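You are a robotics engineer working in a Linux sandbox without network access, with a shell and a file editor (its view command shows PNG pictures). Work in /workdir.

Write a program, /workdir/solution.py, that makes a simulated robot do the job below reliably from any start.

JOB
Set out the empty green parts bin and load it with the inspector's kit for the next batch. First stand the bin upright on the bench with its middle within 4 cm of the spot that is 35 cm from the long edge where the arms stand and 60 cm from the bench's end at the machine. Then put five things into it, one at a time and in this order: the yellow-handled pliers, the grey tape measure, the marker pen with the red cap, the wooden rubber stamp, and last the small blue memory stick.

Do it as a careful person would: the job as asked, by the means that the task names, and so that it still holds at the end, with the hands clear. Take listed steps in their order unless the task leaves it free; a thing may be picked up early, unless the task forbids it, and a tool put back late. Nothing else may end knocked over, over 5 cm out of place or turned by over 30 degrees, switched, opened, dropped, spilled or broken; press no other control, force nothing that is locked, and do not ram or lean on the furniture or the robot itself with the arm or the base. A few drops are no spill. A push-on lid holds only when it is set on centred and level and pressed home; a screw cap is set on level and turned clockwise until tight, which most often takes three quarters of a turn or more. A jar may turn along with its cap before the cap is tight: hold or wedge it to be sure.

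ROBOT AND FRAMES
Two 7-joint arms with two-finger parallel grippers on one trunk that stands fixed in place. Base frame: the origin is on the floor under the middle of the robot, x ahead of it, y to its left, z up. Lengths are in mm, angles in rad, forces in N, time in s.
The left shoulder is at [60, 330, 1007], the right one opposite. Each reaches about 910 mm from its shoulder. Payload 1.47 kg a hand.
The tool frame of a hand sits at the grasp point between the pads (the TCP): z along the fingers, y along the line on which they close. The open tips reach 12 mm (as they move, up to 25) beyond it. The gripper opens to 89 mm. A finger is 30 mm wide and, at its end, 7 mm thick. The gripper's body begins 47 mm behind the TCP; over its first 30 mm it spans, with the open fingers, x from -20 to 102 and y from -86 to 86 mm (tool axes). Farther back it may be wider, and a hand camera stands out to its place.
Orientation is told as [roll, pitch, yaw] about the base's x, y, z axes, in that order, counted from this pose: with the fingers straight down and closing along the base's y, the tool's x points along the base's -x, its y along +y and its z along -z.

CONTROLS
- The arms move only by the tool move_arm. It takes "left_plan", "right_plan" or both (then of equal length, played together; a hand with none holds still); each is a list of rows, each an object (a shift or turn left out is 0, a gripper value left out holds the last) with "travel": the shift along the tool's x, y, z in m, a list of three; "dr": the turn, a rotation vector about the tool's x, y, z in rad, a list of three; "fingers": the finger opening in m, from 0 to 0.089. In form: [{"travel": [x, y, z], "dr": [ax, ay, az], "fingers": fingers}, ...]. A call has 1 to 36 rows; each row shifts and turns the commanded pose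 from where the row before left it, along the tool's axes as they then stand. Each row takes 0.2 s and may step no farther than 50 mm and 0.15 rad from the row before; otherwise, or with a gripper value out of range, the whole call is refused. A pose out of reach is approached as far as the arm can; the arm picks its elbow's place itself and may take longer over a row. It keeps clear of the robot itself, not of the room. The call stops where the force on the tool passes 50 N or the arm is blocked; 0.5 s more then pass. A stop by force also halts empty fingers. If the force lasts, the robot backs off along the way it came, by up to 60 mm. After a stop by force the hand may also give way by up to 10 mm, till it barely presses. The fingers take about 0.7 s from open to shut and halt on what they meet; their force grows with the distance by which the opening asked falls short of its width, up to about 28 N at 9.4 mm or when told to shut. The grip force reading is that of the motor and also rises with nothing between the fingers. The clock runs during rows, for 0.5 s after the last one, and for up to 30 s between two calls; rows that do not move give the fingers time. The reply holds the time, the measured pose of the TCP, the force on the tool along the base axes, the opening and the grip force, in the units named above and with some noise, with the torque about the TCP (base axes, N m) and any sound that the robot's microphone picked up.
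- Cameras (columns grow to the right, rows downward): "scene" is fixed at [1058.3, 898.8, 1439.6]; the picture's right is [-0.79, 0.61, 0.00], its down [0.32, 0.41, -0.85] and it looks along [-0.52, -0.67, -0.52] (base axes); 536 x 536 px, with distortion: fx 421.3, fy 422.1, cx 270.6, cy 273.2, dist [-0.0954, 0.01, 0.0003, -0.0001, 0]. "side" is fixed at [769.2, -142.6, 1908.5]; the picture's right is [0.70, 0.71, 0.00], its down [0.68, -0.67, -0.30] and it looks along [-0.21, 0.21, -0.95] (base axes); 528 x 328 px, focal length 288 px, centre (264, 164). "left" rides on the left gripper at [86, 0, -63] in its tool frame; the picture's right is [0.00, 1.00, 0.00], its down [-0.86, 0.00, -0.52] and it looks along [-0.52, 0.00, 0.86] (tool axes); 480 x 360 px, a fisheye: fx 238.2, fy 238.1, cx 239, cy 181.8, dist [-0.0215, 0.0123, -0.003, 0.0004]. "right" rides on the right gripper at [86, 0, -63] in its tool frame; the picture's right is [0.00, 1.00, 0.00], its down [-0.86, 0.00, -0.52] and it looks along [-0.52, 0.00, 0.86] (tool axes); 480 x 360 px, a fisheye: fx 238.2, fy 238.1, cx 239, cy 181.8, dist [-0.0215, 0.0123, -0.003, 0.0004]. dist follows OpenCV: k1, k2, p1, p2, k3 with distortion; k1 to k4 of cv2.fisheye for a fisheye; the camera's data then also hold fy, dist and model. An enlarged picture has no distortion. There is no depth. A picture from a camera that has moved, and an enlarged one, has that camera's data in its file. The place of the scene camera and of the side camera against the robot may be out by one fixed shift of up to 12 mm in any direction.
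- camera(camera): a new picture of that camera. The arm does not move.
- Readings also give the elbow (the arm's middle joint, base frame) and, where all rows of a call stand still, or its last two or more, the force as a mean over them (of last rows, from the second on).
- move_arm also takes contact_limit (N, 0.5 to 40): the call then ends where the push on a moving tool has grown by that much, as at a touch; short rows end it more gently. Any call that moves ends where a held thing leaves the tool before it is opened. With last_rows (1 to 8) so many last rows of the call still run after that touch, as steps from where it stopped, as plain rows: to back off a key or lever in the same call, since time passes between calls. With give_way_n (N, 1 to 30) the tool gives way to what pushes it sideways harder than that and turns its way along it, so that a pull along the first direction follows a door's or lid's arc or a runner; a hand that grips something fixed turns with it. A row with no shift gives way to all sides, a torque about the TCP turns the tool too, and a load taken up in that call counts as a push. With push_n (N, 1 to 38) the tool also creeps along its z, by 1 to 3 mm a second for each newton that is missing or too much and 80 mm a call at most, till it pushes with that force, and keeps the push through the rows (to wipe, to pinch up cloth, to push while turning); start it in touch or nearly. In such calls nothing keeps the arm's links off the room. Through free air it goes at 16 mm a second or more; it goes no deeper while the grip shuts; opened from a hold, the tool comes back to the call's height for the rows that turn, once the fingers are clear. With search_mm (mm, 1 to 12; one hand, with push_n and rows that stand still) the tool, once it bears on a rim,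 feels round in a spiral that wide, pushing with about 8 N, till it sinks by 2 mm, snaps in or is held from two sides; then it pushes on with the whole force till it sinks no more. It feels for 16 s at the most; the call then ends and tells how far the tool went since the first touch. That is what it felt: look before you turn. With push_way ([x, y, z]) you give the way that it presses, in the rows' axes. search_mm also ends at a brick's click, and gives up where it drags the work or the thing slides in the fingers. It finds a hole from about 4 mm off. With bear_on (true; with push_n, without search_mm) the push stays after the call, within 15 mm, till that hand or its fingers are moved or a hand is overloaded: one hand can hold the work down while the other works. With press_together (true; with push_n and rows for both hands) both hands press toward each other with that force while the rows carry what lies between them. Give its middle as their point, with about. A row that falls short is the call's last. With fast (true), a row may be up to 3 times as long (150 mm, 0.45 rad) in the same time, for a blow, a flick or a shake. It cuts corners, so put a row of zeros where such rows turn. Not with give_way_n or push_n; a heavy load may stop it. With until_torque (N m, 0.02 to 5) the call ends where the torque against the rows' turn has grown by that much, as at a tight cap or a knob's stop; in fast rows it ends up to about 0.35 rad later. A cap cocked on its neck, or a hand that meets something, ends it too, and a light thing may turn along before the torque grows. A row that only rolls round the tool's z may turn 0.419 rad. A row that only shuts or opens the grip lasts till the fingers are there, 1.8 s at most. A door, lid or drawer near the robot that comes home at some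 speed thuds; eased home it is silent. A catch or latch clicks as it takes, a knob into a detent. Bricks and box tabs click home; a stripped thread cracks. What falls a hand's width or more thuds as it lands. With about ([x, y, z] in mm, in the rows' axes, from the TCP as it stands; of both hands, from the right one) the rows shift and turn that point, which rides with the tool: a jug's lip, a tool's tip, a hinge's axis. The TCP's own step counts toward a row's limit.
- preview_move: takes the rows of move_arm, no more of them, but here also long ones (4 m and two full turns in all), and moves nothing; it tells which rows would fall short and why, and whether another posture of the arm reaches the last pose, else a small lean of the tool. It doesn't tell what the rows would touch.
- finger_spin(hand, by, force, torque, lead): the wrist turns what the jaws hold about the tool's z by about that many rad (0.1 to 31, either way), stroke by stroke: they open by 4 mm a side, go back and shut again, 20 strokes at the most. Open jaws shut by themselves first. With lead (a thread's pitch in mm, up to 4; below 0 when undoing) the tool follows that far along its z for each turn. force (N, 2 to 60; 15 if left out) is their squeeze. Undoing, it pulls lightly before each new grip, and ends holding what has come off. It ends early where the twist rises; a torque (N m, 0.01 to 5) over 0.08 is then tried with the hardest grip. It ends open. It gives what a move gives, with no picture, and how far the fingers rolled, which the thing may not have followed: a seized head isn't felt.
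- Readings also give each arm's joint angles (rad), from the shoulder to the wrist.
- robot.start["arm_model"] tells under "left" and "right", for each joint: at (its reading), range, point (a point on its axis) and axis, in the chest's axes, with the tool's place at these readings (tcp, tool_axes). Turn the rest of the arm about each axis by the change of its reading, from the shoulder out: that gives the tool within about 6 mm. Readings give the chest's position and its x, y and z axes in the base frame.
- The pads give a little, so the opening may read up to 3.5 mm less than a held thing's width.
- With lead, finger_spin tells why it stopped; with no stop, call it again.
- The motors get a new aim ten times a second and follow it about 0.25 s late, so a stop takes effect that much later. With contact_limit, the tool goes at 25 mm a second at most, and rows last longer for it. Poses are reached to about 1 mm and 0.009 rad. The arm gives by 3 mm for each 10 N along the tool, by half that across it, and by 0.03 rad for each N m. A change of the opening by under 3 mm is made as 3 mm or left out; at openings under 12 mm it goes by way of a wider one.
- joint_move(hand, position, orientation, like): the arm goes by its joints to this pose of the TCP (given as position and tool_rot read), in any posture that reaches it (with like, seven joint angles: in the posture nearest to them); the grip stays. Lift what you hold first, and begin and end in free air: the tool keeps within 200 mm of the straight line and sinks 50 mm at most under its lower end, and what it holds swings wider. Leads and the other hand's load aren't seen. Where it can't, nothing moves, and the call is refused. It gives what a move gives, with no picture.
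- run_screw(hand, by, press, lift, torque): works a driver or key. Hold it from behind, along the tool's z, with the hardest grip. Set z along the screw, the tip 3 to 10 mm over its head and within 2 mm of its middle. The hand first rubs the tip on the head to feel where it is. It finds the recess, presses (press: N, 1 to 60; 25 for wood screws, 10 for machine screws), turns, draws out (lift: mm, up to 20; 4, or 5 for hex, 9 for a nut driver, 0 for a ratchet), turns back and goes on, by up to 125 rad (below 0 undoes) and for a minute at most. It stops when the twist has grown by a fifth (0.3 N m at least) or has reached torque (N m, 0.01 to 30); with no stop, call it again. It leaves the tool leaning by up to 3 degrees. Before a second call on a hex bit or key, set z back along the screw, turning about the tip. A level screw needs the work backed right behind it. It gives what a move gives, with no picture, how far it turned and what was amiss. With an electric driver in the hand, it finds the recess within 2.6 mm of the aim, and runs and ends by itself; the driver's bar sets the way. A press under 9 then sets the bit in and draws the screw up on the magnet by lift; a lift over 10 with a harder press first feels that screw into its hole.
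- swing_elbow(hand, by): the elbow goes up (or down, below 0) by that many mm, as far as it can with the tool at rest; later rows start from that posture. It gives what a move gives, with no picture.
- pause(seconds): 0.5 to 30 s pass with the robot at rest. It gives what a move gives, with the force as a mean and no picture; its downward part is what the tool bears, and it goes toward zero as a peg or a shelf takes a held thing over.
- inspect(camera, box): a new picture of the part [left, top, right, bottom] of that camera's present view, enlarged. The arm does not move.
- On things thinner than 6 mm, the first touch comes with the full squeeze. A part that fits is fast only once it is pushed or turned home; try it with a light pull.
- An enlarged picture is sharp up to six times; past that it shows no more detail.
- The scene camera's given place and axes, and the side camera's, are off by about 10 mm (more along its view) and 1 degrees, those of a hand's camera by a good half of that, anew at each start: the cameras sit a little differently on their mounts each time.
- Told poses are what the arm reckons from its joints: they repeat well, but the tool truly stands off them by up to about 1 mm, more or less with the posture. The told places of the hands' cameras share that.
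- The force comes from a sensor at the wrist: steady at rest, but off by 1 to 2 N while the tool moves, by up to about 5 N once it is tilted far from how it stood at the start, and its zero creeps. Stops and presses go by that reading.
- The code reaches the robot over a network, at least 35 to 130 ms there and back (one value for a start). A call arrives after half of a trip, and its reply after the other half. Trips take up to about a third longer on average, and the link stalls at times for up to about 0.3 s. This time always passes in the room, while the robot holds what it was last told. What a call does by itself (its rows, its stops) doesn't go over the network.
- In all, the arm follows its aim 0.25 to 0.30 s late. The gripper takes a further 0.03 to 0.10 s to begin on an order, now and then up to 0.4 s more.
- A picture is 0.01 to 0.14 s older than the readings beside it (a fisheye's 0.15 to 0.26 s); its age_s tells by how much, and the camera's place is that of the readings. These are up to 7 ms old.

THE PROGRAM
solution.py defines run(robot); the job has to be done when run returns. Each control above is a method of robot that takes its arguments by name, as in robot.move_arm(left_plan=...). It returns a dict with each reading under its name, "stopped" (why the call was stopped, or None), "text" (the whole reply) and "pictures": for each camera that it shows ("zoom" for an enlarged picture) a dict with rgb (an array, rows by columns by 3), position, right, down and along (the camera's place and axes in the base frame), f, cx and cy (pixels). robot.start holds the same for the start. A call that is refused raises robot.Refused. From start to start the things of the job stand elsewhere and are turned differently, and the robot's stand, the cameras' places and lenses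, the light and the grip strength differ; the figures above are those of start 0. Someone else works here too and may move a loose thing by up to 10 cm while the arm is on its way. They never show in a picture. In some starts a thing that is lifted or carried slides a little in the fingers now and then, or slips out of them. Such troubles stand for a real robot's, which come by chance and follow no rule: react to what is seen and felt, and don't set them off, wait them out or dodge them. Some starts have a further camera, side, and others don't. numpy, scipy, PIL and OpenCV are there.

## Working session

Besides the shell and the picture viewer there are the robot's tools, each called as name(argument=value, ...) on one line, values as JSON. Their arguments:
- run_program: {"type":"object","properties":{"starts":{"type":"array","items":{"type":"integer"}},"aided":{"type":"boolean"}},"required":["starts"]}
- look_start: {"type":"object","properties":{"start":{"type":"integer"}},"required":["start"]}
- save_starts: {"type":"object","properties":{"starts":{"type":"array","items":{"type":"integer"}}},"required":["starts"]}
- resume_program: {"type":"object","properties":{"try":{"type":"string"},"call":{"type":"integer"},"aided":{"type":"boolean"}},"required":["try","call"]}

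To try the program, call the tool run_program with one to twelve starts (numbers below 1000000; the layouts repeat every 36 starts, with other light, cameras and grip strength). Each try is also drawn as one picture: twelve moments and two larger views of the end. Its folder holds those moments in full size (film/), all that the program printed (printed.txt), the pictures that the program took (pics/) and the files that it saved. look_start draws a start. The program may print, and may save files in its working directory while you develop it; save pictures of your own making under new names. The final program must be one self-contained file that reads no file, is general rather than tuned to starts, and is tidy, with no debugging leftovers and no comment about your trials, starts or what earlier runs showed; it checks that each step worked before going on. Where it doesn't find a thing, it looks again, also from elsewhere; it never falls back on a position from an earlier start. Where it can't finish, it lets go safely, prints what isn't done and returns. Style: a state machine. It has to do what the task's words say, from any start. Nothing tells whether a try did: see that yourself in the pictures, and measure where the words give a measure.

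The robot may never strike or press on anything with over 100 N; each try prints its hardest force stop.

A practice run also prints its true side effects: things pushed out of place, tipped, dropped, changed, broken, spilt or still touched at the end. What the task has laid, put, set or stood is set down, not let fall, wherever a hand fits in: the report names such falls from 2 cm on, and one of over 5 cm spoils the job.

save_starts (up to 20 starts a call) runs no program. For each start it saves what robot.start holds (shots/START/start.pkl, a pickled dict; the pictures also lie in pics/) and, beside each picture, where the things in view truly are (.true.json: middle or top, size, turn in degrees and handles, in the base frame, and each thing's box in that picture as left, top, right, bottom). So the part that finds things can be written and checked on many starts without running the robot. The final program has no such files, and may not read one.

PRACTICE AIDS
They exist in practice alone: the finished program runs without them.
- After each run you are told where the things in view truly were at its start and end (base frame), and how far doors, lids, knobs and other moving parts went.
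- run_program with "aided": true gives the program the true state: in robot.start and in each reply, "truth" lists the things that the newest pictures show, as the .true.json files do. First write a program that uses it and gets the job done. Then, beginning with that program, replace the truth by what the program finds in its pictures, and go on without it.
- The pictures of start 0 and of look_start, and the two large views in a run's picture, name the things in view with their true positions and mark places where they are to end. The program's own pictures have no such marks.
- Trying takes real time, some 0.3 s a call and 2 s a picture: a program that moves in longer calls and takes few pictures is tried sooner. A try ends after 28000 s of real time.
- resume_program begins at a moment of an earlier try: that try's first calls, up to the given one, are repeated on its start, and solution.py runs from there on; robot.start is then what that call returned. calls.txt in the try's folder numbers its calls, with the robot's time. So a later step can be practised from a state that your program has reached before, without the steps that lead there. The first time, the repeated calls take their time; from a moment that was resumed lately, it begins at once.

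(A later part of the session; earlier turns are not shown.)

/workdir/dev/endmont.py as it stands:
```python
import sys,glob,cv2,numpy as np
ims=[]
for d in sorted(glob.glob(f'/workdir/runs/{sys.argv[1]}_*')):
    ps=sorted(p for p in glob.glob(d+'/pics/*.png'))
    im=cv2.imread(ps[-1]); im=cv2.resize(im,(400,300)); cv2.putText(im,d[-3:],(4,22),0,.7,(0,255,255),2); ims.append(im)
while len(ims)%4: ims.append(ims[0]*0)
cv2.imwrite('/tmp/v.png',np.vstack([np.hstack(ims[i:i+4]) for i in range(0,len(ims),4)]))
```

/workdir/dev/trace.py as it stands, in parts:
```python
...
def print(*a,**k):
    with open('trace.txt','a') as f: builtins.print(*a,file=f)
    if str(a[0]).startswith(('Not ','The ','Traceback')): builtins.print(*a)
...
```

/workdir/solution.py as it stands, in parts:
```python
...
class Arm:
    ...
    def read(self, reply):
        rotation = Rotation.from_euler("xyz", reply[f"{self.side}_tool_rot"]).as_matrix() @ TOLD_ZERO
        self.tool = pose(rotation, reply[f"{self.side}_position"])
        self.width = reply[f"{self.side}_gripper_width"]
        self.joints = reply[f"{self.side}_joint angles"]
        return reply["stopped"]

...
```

View /tmp/v.png

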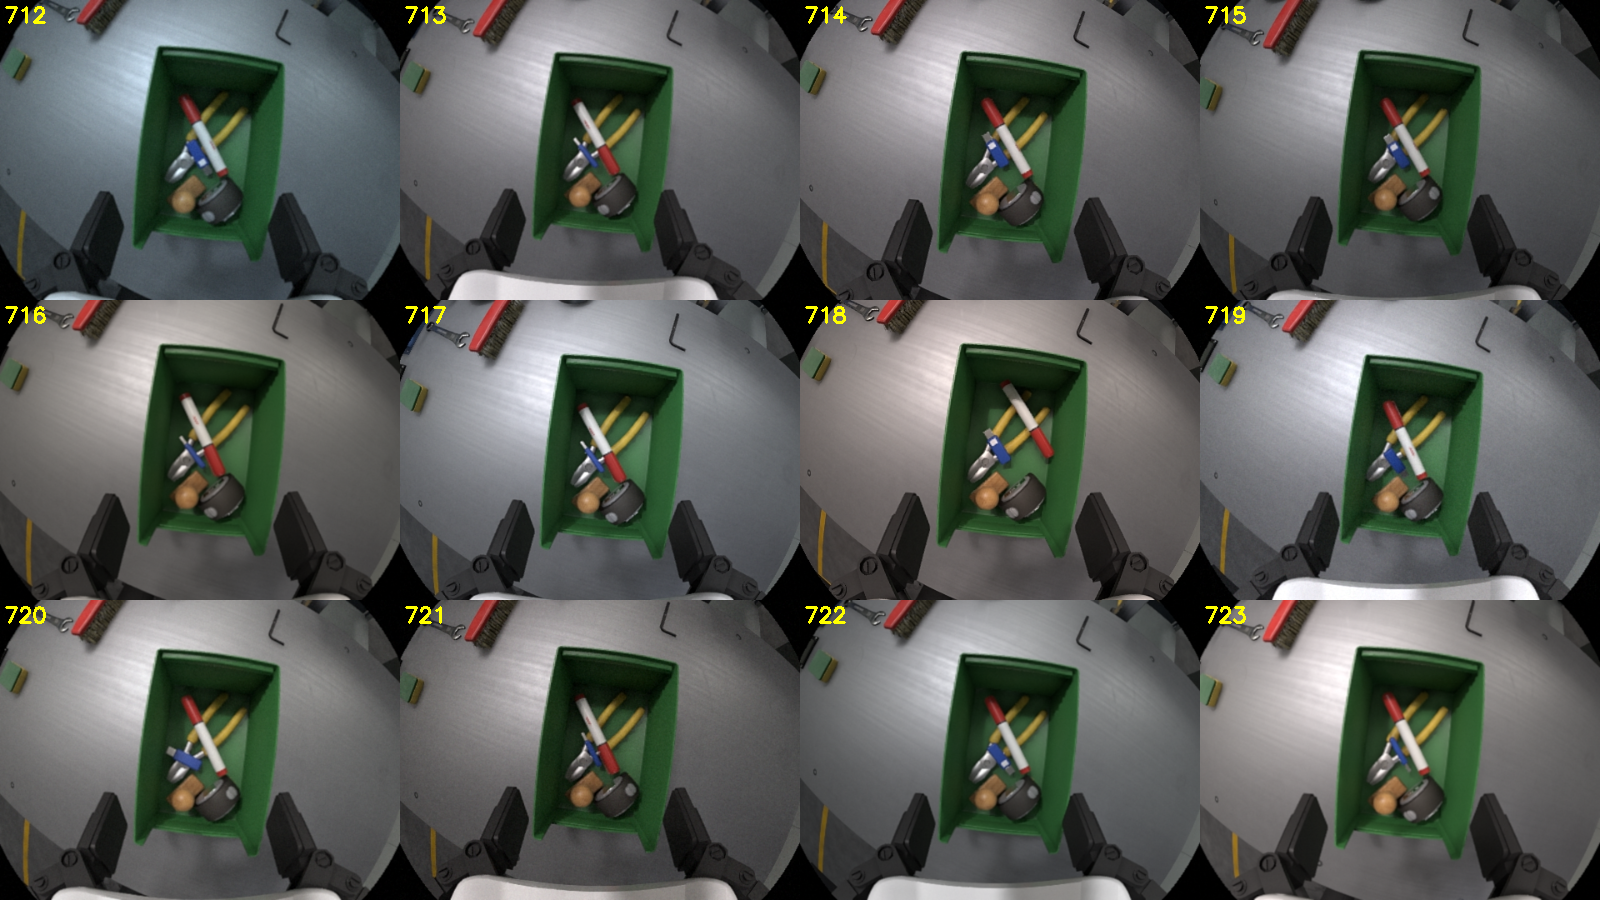

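run_program(starts=[724,725,726,727,728,729,730,731,732,733,734,735], aided=false)

```text
start 724: the program ran to its end; ended at 445 s after 237 calls; force stops 0; side effects: none; picture: runs/038_start724/film.png
truly, at the start (base frame, mm): parts bin middle [764.0, 53.0, 782.0], turned -8.0 degrees; robot bench top [1000.0, 35.0, 720.0], turned 180.0 degrees; pliers middle [560.0, -149.0, 728.0], turned 152.0 degrees; tape measure middle [803.0, -318.0, 753.0], turned 6.0 degrees; marker pen middle [654.0, -376.0, 729.0], turned 27.0 degrees; rubber stamp middle [571.0, 39.0, 759.0], turned 163.0 degrees; memory stick middle [691.0, -221.0, 724.0], turned -133.0 degrees
truly, at the end (base frame, mm): parts bin middle [831.0, -49.0, 782.0], turned -76.0 degrees; robot bench top [1000.0, 35.0, 720.0], turned 180.0 degrees; pliers middle [852.0, -30.0, 732.0], turned 160.0 degrees; tape measure middle [772.0, -90.0, 757.0], turned -27.0 degrees; marker pen middle [862.0, -38.0, 745.0], turned 49.0 degrees; rubber stamp middle [762.0, -43.0, 763.0], turned 153.0 degrees; memory stick middle [816.0, -44.0, 744.0], turned -129.0 degrees
The bin stands on its spot, with the kit in it.

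start 725: the program ran to its end; ended at 419 s after 210 calls; force stops 0; side effects: none; picture: runs/038_start725/film.png
truly, at the start (base frame, mm): parts bin middle [750.0, 235.0, 782.0], turned -90.0 degrees; robot bench top [1000.0, 35.0, 720.0], turned 180.0 degrees; pliers middle [534.0, -174.0, 728.0], turned -104.0 degrees; tape measure middle [834.0, -244.0, 753.0], turned 65.0 degrees; marker pen middle [596.0, -295.0, 729.0], turned 8.0 degrees; rubber stamp middle [569.0, -12.0, 759.0], turned -160.0 degrees; memory stick middle [640.0, -225.0, 724.0], turned -95.0 degrees
truly, at the end (base frame, mm): parts bin middle [830.0, -50.0, 782.0], turned -76.0 degrees; robot bench top [1000.0, 35.0, 720.0], turned 180.0 degrees; pliers middle [851.0, -35.0, 732.0], turned 162.0 degrees; tape measure middle [771.0, -92.0, 757.0], turned -28.0 degrees; marker pen middle [862.0, -43.0, 745.0], turned 51.0 degrees; rubber stamp middle [756.0, -43.0, 763.0], turned 154.0 degrees; memory stick middle [821.0, -43.0, 741.0], turned -121.0 degrees
The bin stands on its spot, with the kit in it.

start 726: the program ran to its end; ended at 504 s after 251 calls; force stops 0; side effects: none; picture: runs/038_start726/film.png
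truly, at the start (base frame, mm): parts bin middle [750.0, 285.0, 782.0], turned -90.0 degrees; robot bench top [1000.0, 85.0, 720.0], turned 180.0 degrees; pliers middle [660.0, 25.0, 728.0], turned -113.0 degrees; tape measure middle [838.0, -218.0, 753.0], turned -137.0 degrees; marker pen middle [591.0, -298.0, 729.0], turned 7.0 degrees; rubber stamp middle [531.0, 59.0, 759.0], turned -73.0 degrees; memory stick middle [674.0, -200.0, 724.0], turned -81.0 degrees
truly, at the end (base frame, mm): parts bin middle [816.0, -13.0, 782.0], turned -73.0 degrees; robot bench top [1000.0, 85.0, 720.0], turned 180.0 degrees; pliers middle [834.0, 6.0, 732.0], turned 164.0 degrees; tape measure middle [759.0, -57.0, 757.0], turned 156.0 degrees; marker pen middle [843.0, 4.0, 746.0], turned 54.0 degrees; rubber stamp middle [744.0, -10.0, 763.0], turned -23.0 degrees; memory stick middle [804.0, -15.0, 740.0], turned -121.0 degrees
The bin stands on its spot, with the kit in it.

start 727: the program ran to its end; ended at 439 s after 225 calls; force stops 0; side effects: none; picture: runs/038_start727/film.png
truly, at the start (base frame, mm): parts bin middle [770.0, 169.0, 782.0], turned -69.0 degrees; robot bench top [1000.0, 85.0, 720.0], turned 180.0 degrees; pliers middle [562.0, -131.0, 728.0], turned -65.0 degrees; tape measure middle [808.0, -285.0, 753.0], turned 118.0 degrees; marker pen middle [640.0, -338.0, 729.0], turned 145.0 degrees; rubber stamp middle [544.0, 61.0, 759.0], turned 107.0 degrees; memory stick middle [785.0, -187.0, 724.0], turned 37.0 degrees
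truly, at the end (base frame, mm): parts bin middle [819.0, -4.0, 782.0], turned -72.0 degrees; robot bench top [1000.0, 85.0, 720.0], turned 180.0 degrees; pliers middle [837.0, 16.0, 732.0], turned 164.0 degrees; tape measure middle [763.0, -50.0, 757.0], turned 156.0 degrees; marker pen middle [873.0, -7.0, 745.0], turned -121.0 degrees; rubber stamp middle [750.0, -3.0, 763.0], turned 157.0 degrees; memory stick middle [813.0, 14.0, 745.0], turned 71.0 degrees
The memory stick slipped out of the fingers.
The bin stands on its spot, with the kit in it.

start 728: the program ran to its end; ended at 511 s after 261 calls; force stops 0; side effects: none; picture: runs/038_start728/film.png
truly, at the start (base frame, mm): parts bin middle [751.0, 264.0, 782.0], turned 179.0 degrees; robot bench top [1000.0, 135.0, 720.0], turned 180.0 degrees; pliers middle [535.0, -60.0, 728.0], turned -96.0 degrees; tape measure middle [823.0, -231.0, 753.0], turned 106.0 degrees; marker pen middle [648.0, -292.0, 729.0], turned 91.0 degrees; rubber stamp middle [625.0, 74.0, 759.0], turned 118.0 degrees; memory stick middle [762.0, -119.0, 724.0], turned 122.0 degrees
truly, at the end (base frame, mm): parts bin middle [816.0, 36.0, 782.0], turned -70.0 degrees; robot bench top [1000.0, 135.0, 720.0], turned 180.0 degrees; pliers middle [836.0, 59.0, 732.0], turned 167.0 degrees; tape measure middle [765.0, -10.0, 757.0], turned -21.0 degrees; marker pen middle [836.0, 58.0, 748.0], turned 53.0 degrees; rubber stamp middle [745.0, 39.0, 763.0], turned 160.0 degrees; memory stick middle [809.0, 47.0, 746.0], turned -124.0 degrees
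The bin stands on its spot, with the kit in it.

start 729: the program ran to its end; ended at 520 s after 254 calls; force stops 0; side effects: none; picture: runs/038_start729/film.png
truly, at the start (base frame, mm): parts bin middle [766.0, 262.0, 782.0], turned 101.0 degrees; robot bench top [1000.0, 85.0, 720.0], turned 180.0 degrees; pliers middle [535.0, -80.0, 728.0], turned -122.0 degrees; tape measure middle [769.0, -269.0, 753.0], turned 3.0 degrees; marker pen middle [629.0, -306.0, 729.0], turned 155.0 degrees; rubber stamp middle [545.0, 112.0, 759.0], turned -26.0 degrees; memory stick middle [692.0, -190.0, 724.0], turned -128.0 degrees
truly, at the end (base frame, mm): parts bin middle [818.0, -7.0, 782.0], turned -73.0 degrees; robot bench top [1000.0, 85.0, 720.0], turned 180.0 degrees; pliers middle [837.0, 12.0, 732.0], turned 164.0 degrees; tape measure middle [762.0, -53.0, 757.0], turned -24.0 degrees; marker pen middle [833.0, 13.0, 748.0], turned -129.0 degrees; rubber stamp middle [747.0, -5.0, 763.0], turned -23.0 degrees; memory stick middle [802.0, 6.0, 745.0], turned -127.0 degrees
The bin stands on its spot, with the kit in it.

start 730: the program ran to its end; ended at 440 s after 214 calls; force stops 0; side effects: none; picture: runs/038_start730/film.png
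truly, at the start (base frame, mm): parts bin middle [780.0, 291.0, 782.0], turned -94.0 degrees; robot bench top [1000.0, 85.0, 720.0], turned 180.0 degrees; pliers middle [571.0, -101.0, 728.0], turned -57.0 degrees; tape measure middle [841.0, -237.0, 753.0], turned 18.0 degrees; marker pen middle [667.0, -344.0, 729.0], turned -54.0 degrees; rubber stamp middle [582.0, 93.0, 759.0], turned -133.0 degrees; memory stick middle [740.0, -165.0, 724.0], turned -66.0 degrees
truly, at the end (base frame, mm): parts bin middle [815.0, -13.0, 782.0], turned -73.0 degrees; robot bench top [1000.0, 85.0, 720.0], turned 180.0 degrees; pliers middle [835.0, 9.0, 732.0], turned 164.0 degrees; tape measure middle [759.0, -56.0, 757.0], turned -24.0 degrees; marker pen middle [848.0, 1.0, 746.0], turned 54.0 degrees; rubber stamp middle [748.0, -9.0, 763.0], turned -26.0 degrees; memory stick middle [818.0, 7.0, 743.0], turned 59.0 degrees
The bin stands on its spot, with the kit in it.

start 731: the program ran to its end; ended at 481 s after 249 calls; force stops 0; side effects: none; picture: runs/038_start731/film.png
truly, at the start (base frame, mm): parts bin middle [764.0, 121.0, 782.0], turned -46.0 degrees; robot bench top [1000.0, 85.0, 720.0], turned 180.0 degrees; pliers middle [563.0, -140.0, 728.0], turned 97.0 degrees; tape measure middle [823.0, -262.0, 753.0], turned 157.0 degrees; marker pen middle [600.0, -325.0, 729.0], turned 61.0 degrees; rubber stamp middle [544.0, 65.0, 759.0], turned -45.0 degrees; memory stick middle [708.0, -220.0, 724.0], turned -83.0 degrees
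truly, at the end (base frame, mm): parts bin middle [816.0, -10.0, 782.0], turned -73.0 degrees; robot bench top [1000.0, 85.0, 720.0], turned 180.0 degrees; pliers middle [835.0, 8.0, 732.0], turned 164.0 degrees; tape measure middle [761.0, -55.0, 757.0], turned 155.0 degrees; marker pen middle [873.0, -20.0, 747.0], turned 51.0 degrees; rubber stamp middle [746.0, -7.0, 763.0], turned -22.0 degrees; memory stick middle [808.0, 0.0, 746.0], turned -123.0 degrees
The pliers slipped out of the fingers.
The memory stick slipped out of the fingers.
The bin stands on its spot, with the kit in it.

start 732: the program ran to its end; ended at 488 s after 253 calls; force stops 0; side effects: none; picture: runs/038_start732/film.png
truly, at the start (base frame, mm): parts bin middle [750.0, 235.0, 782.0], turned -90.0 degrees; robot bench top [1000.0, 35.0, 720.0], turned 180.0 degrees; pliers middle [632.0, -131.0, 728.0], turned 93.0 degrees; tape measure middle [809.0, -237.0, 753.0], turned 78.0 degrees; marker pen middle [630.0, -305.0, 729.0], turned 122.0 degrees; rubber stamp middle [561.0, 23.0, 759.0], turned 133.0 degrees; memory stick middle [743.0, -210.0, 724.0], turned -173.0 degrees
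truly, at the end (base frame, mm): parts bin middle [833.0, -54.0, 782.0], turned -76.0 degrees; robot bench top [1000.0, 35.0, 720.0], turned 180.0 degrees; pliers middle [853.0, -37.0, 732.0], turned 160.0 degrees; tape measure middle [775.0, -96.0, 757.0], turned -28.0 degrees; marker pen middle [852.0, -35.0, 747.0], turned -132.0 degrees; rubber stamp middle [763.0, -46.0, 763.0], turned 154.0 degrees; memory stick middle [818.0, -42.0, 745.0], turned -130.0 degrees
The bin stands on its spot, with the kit in it.

start 733: the program ran to its end; ended at 428 s after 215 calls; force stops 0; side effects: none; picture: runs/038_start733/film.png
truly, at the start (base frame, mm): parts bin middle [783.0, 205.0, 782.0], turned 160.0 degrees; robot bench top [1000.0, 35.0, 720.0], turned 180.0 degrees; pliers middle [599.0, -149.0, 728.0], turned 76.0 degrees; tape measure middle [761.0, -351.0, 753.0], turned -126.0 degrees; marker pen middle [625.0, -403.0, 729.0], turned -64.0 degrees; rubber stamp middle [561.0, 54.0, 759.0], turned 78.0 degrees; memory stick middle [688.0, -227.0, 724.0], turned -149.0 degrees
truly, at the end (base frame, mm): parts bin middle [832.0, -54.0, 782.0], turned -76.0 degrees; robot bench top [1000.0, 35.0, 720.0], turned 180.0 degrees; pliers middle [851.0, -36.0, 732.0], turned 162.0 degrees; tape measure middle [772.0, -95.0, 757.0], turned 152.0 degrees; marker pen middle [857.0, -42.0, 746.0], turned 49.0 degrees; rubber stamp middle [760.0, -45.0, 763.0], turned 152.0 degrees; memory stick middle [823.0, -45.0, 742.0], turned -124.0 degrees
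The bin stands on its spot, with the kit in it.

start 734: the program ran to its end; ended at 493 s after 262 calls; force stops 0; side effects: none; picture: runs/038_start734/film.png
truly, at the start (base frame, mm): parts bin middle [796.0, 373.0, 782.0], turned 1.0 degrees; robot bench top [1000.0, 135.0, 720.0], turned 180.0 degrees; pliers middle [577.0, -29.0, 728.0], turned 36.0 degrees; tape measure middle [908.0, -160.0, 753.0], turned 50.0 degrees; marker pen middle [653.0, -199.0, 729.0], turned 144.0 degrees; rubber stamp middle [633.0, 149.0, 759.0], turned -177.0 degrees; memory stick middle [776.0, -103.0, 724.0], turned -27.0 degrees
truly, at the end (base frame, mm): parts bin middle [817.0, 34.0, 782.0], turned -70.0 degrees; robot bench top [1000.0, 135.0, 720.0], turned 180.0 degrees; pliers middle [836.0, 56.0, 732.0], turned 166.0 degrees; tape measure middle [761.0, -12.0, 757.0], turned -21.0 degrees; marker pen middle [874.0, 31.0, 745.0], turned -123.0 degrees; rubber stamp middle [749.0, 37.0, 763.0], turned 160.0 degrees; memory stick middle [808.0, 60.0, 745.0], turned 61.0 degrees
The bin stands on its spot, with the kit in it.

start 735: the program ran to its end; ended at 506 s after 261 calls; force stops 0; side effects: none; picture: runs/038_start735/film.png
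truly, at the start (base frame, mm): parts bin middle [764.0, 275.0, 782.0], turned 3.0 degrees; robot bench top [1000.0, 85.0, 720.0], turned -180.0 degrees; pliers middle [680.0, 21.0, 728.0], turned -91.0 degrees; tape measure middle [854.0, -209.0, 753.0], turned -69.0 degrees; marker pen middle [676.0, -300.0, 729.0], turned 150.0 degrees; rubber stamp middle [539.0, 62.0, 759.0], turned 85.0 degrees; memory stick middle [707.0, -162.0, 724.0], turned 24.0 degrees
truly, at the end (base frame, mm): parts bin middle [816.0, -12.0, 782.0], turned -73.0 degrees; robot bench top [1000.0, 85.0, 720.0], turned -180.0 degrees; pliers middle [836.0, 8.0, 732.0], turned 163.0 degrees; tape measure middle [759.0, -57.0, 757.0], turned 155.0 degrees; marker pen middle [829.0, 8.0, 747.0], turned -128.0 degrees; rubber stamp middle [743.0, -9.0, 763.0], turned 155.0 degrees; memory stick middle [805.0, 8.0, 745.0], turned 60.0 degrees
The bin stands on its spot, with the kit in it.
```

```bash
cd /workdir; python dev/endmont.py 038
# same file in all 36 tries?
md5sum solution.py runs/03[678]_*/solution.py | awk '{print $1}' | sort | uniq -c
# slips
grep -c slipped runs/03[678]_*/printed.txt | grep -v ':0'; cat runs/03[678]_*/printed.txt | sort | uniq -c
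# self-contained and tidy?
grep -nE "open\(|pickle|truth|import os|sys\.|time\.sleep|/workdir|start [0-9]|TODO|debug" solution.py | grep -v "def \|open_to"
awk 'length>120' solution.py | wc -l
python - <<'E'
import ast,re
s=open('/workdir/solution.py').read(); t=ast.parse(s); names=set()
for n in ast.walk(t):
    if isinstance(n,(ast.FunctionDef,ast.ClassDef)): names.add(n.name)
    elif isinstance(n,ast.Name) and isinstance(n.ctx,ast.Store): names.add(n.id)
    elif isinstance(n,ast.Attribute) and isinstance(n.ctx,ast.Store): names.add(n.attr)
    elif isinstance(n,ast.alias): names.add(n.asname or n.name)
print('used once only:',[k for k in names if len(re.findall(r'\b'+re.escape(k)+r'\b',s))<2 and not k.startswith('__')])
import numpy as np
E=[(831,-49,840,-50),(830,-50,840,-50),(816,-13,840,0),(819,-4,840,0),(816,36,840,50),(818,-7,840,0),(815,-13,840,0),(816,-10,840,0),(833,-54,840,-50),(832,-54,840,-50),(817,34,840,50),(816,-12,840,0)]
print([round(float(np.hypot(a-c,b-d))) for a,b,c,d in E])
E
```

```text
     37 8a85ae4559678ae8ef1ecc6eab53f91e
runs/036_start708/printed.txt:1
runs/036_start709/printed.txt:3
runs/037_start714/printed.txt:1
runs/037_start719/printed.txt:1
runs/037_start721/printed.txt:1
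runs/038_start727/printed.txt:1
runs/038_start731/printed.txt:2
     36 The bin stands on its spot, with the kit in it.
      2 The memory stick slipped out of the fingers.
      1 The parts bin slipped out of the fingers.
      6 The pliers slipped out of the fingers.
      1 The tape measure slipped out of the fingers.
0
used once only: []
[9, 10, 27, 21, 28, 23, 28, 26, 8, 9, 28, 27]
```

View /tmp/v.png

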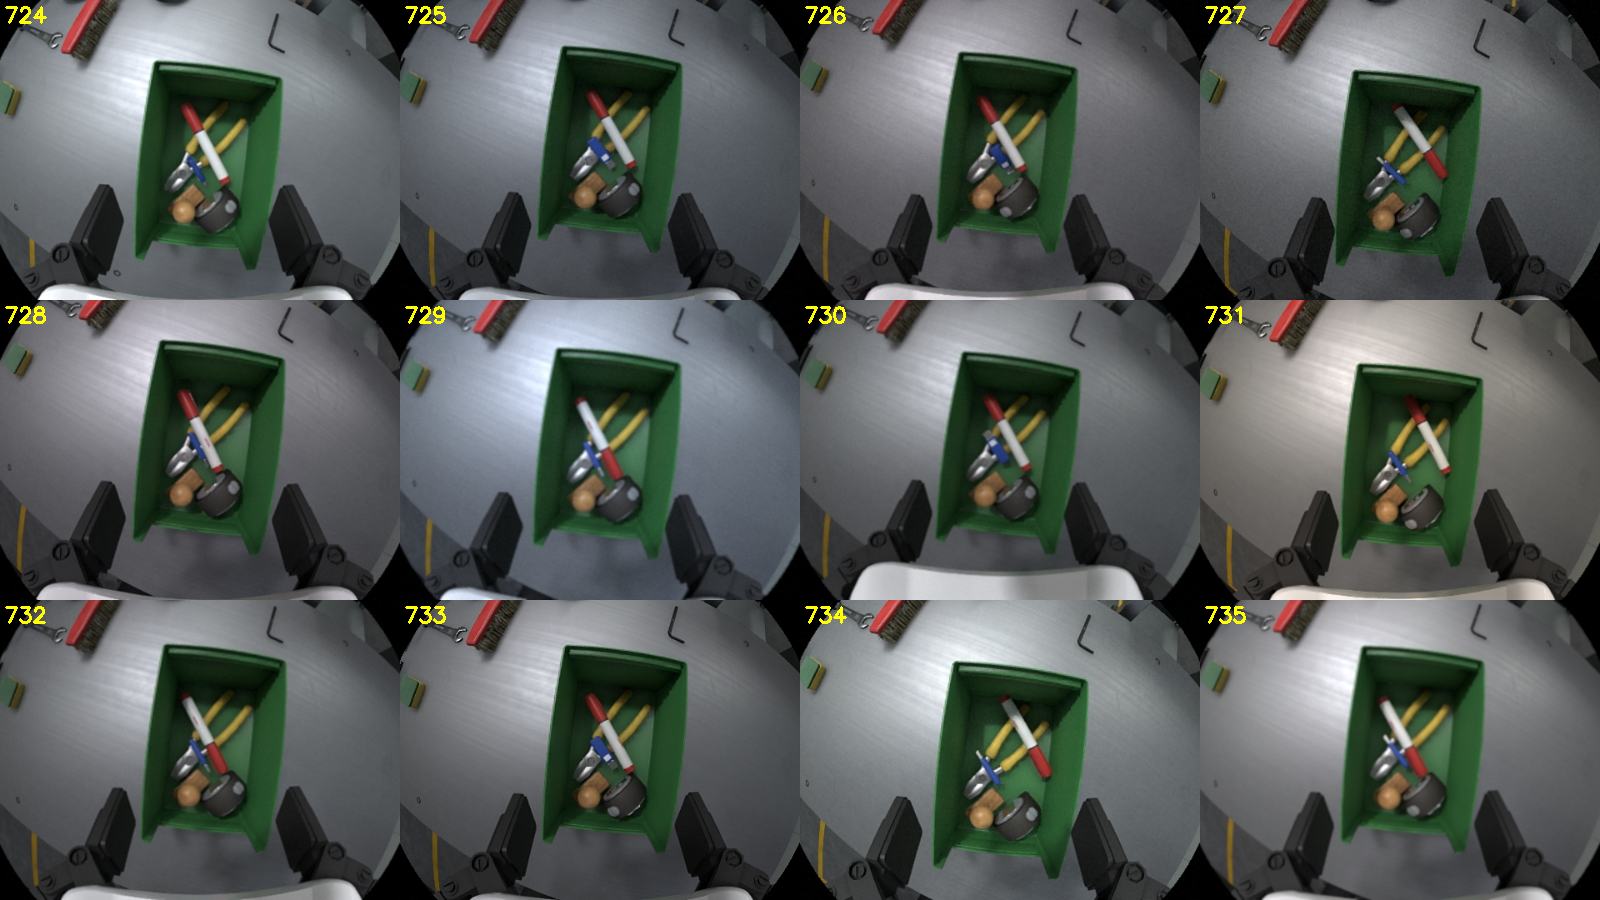

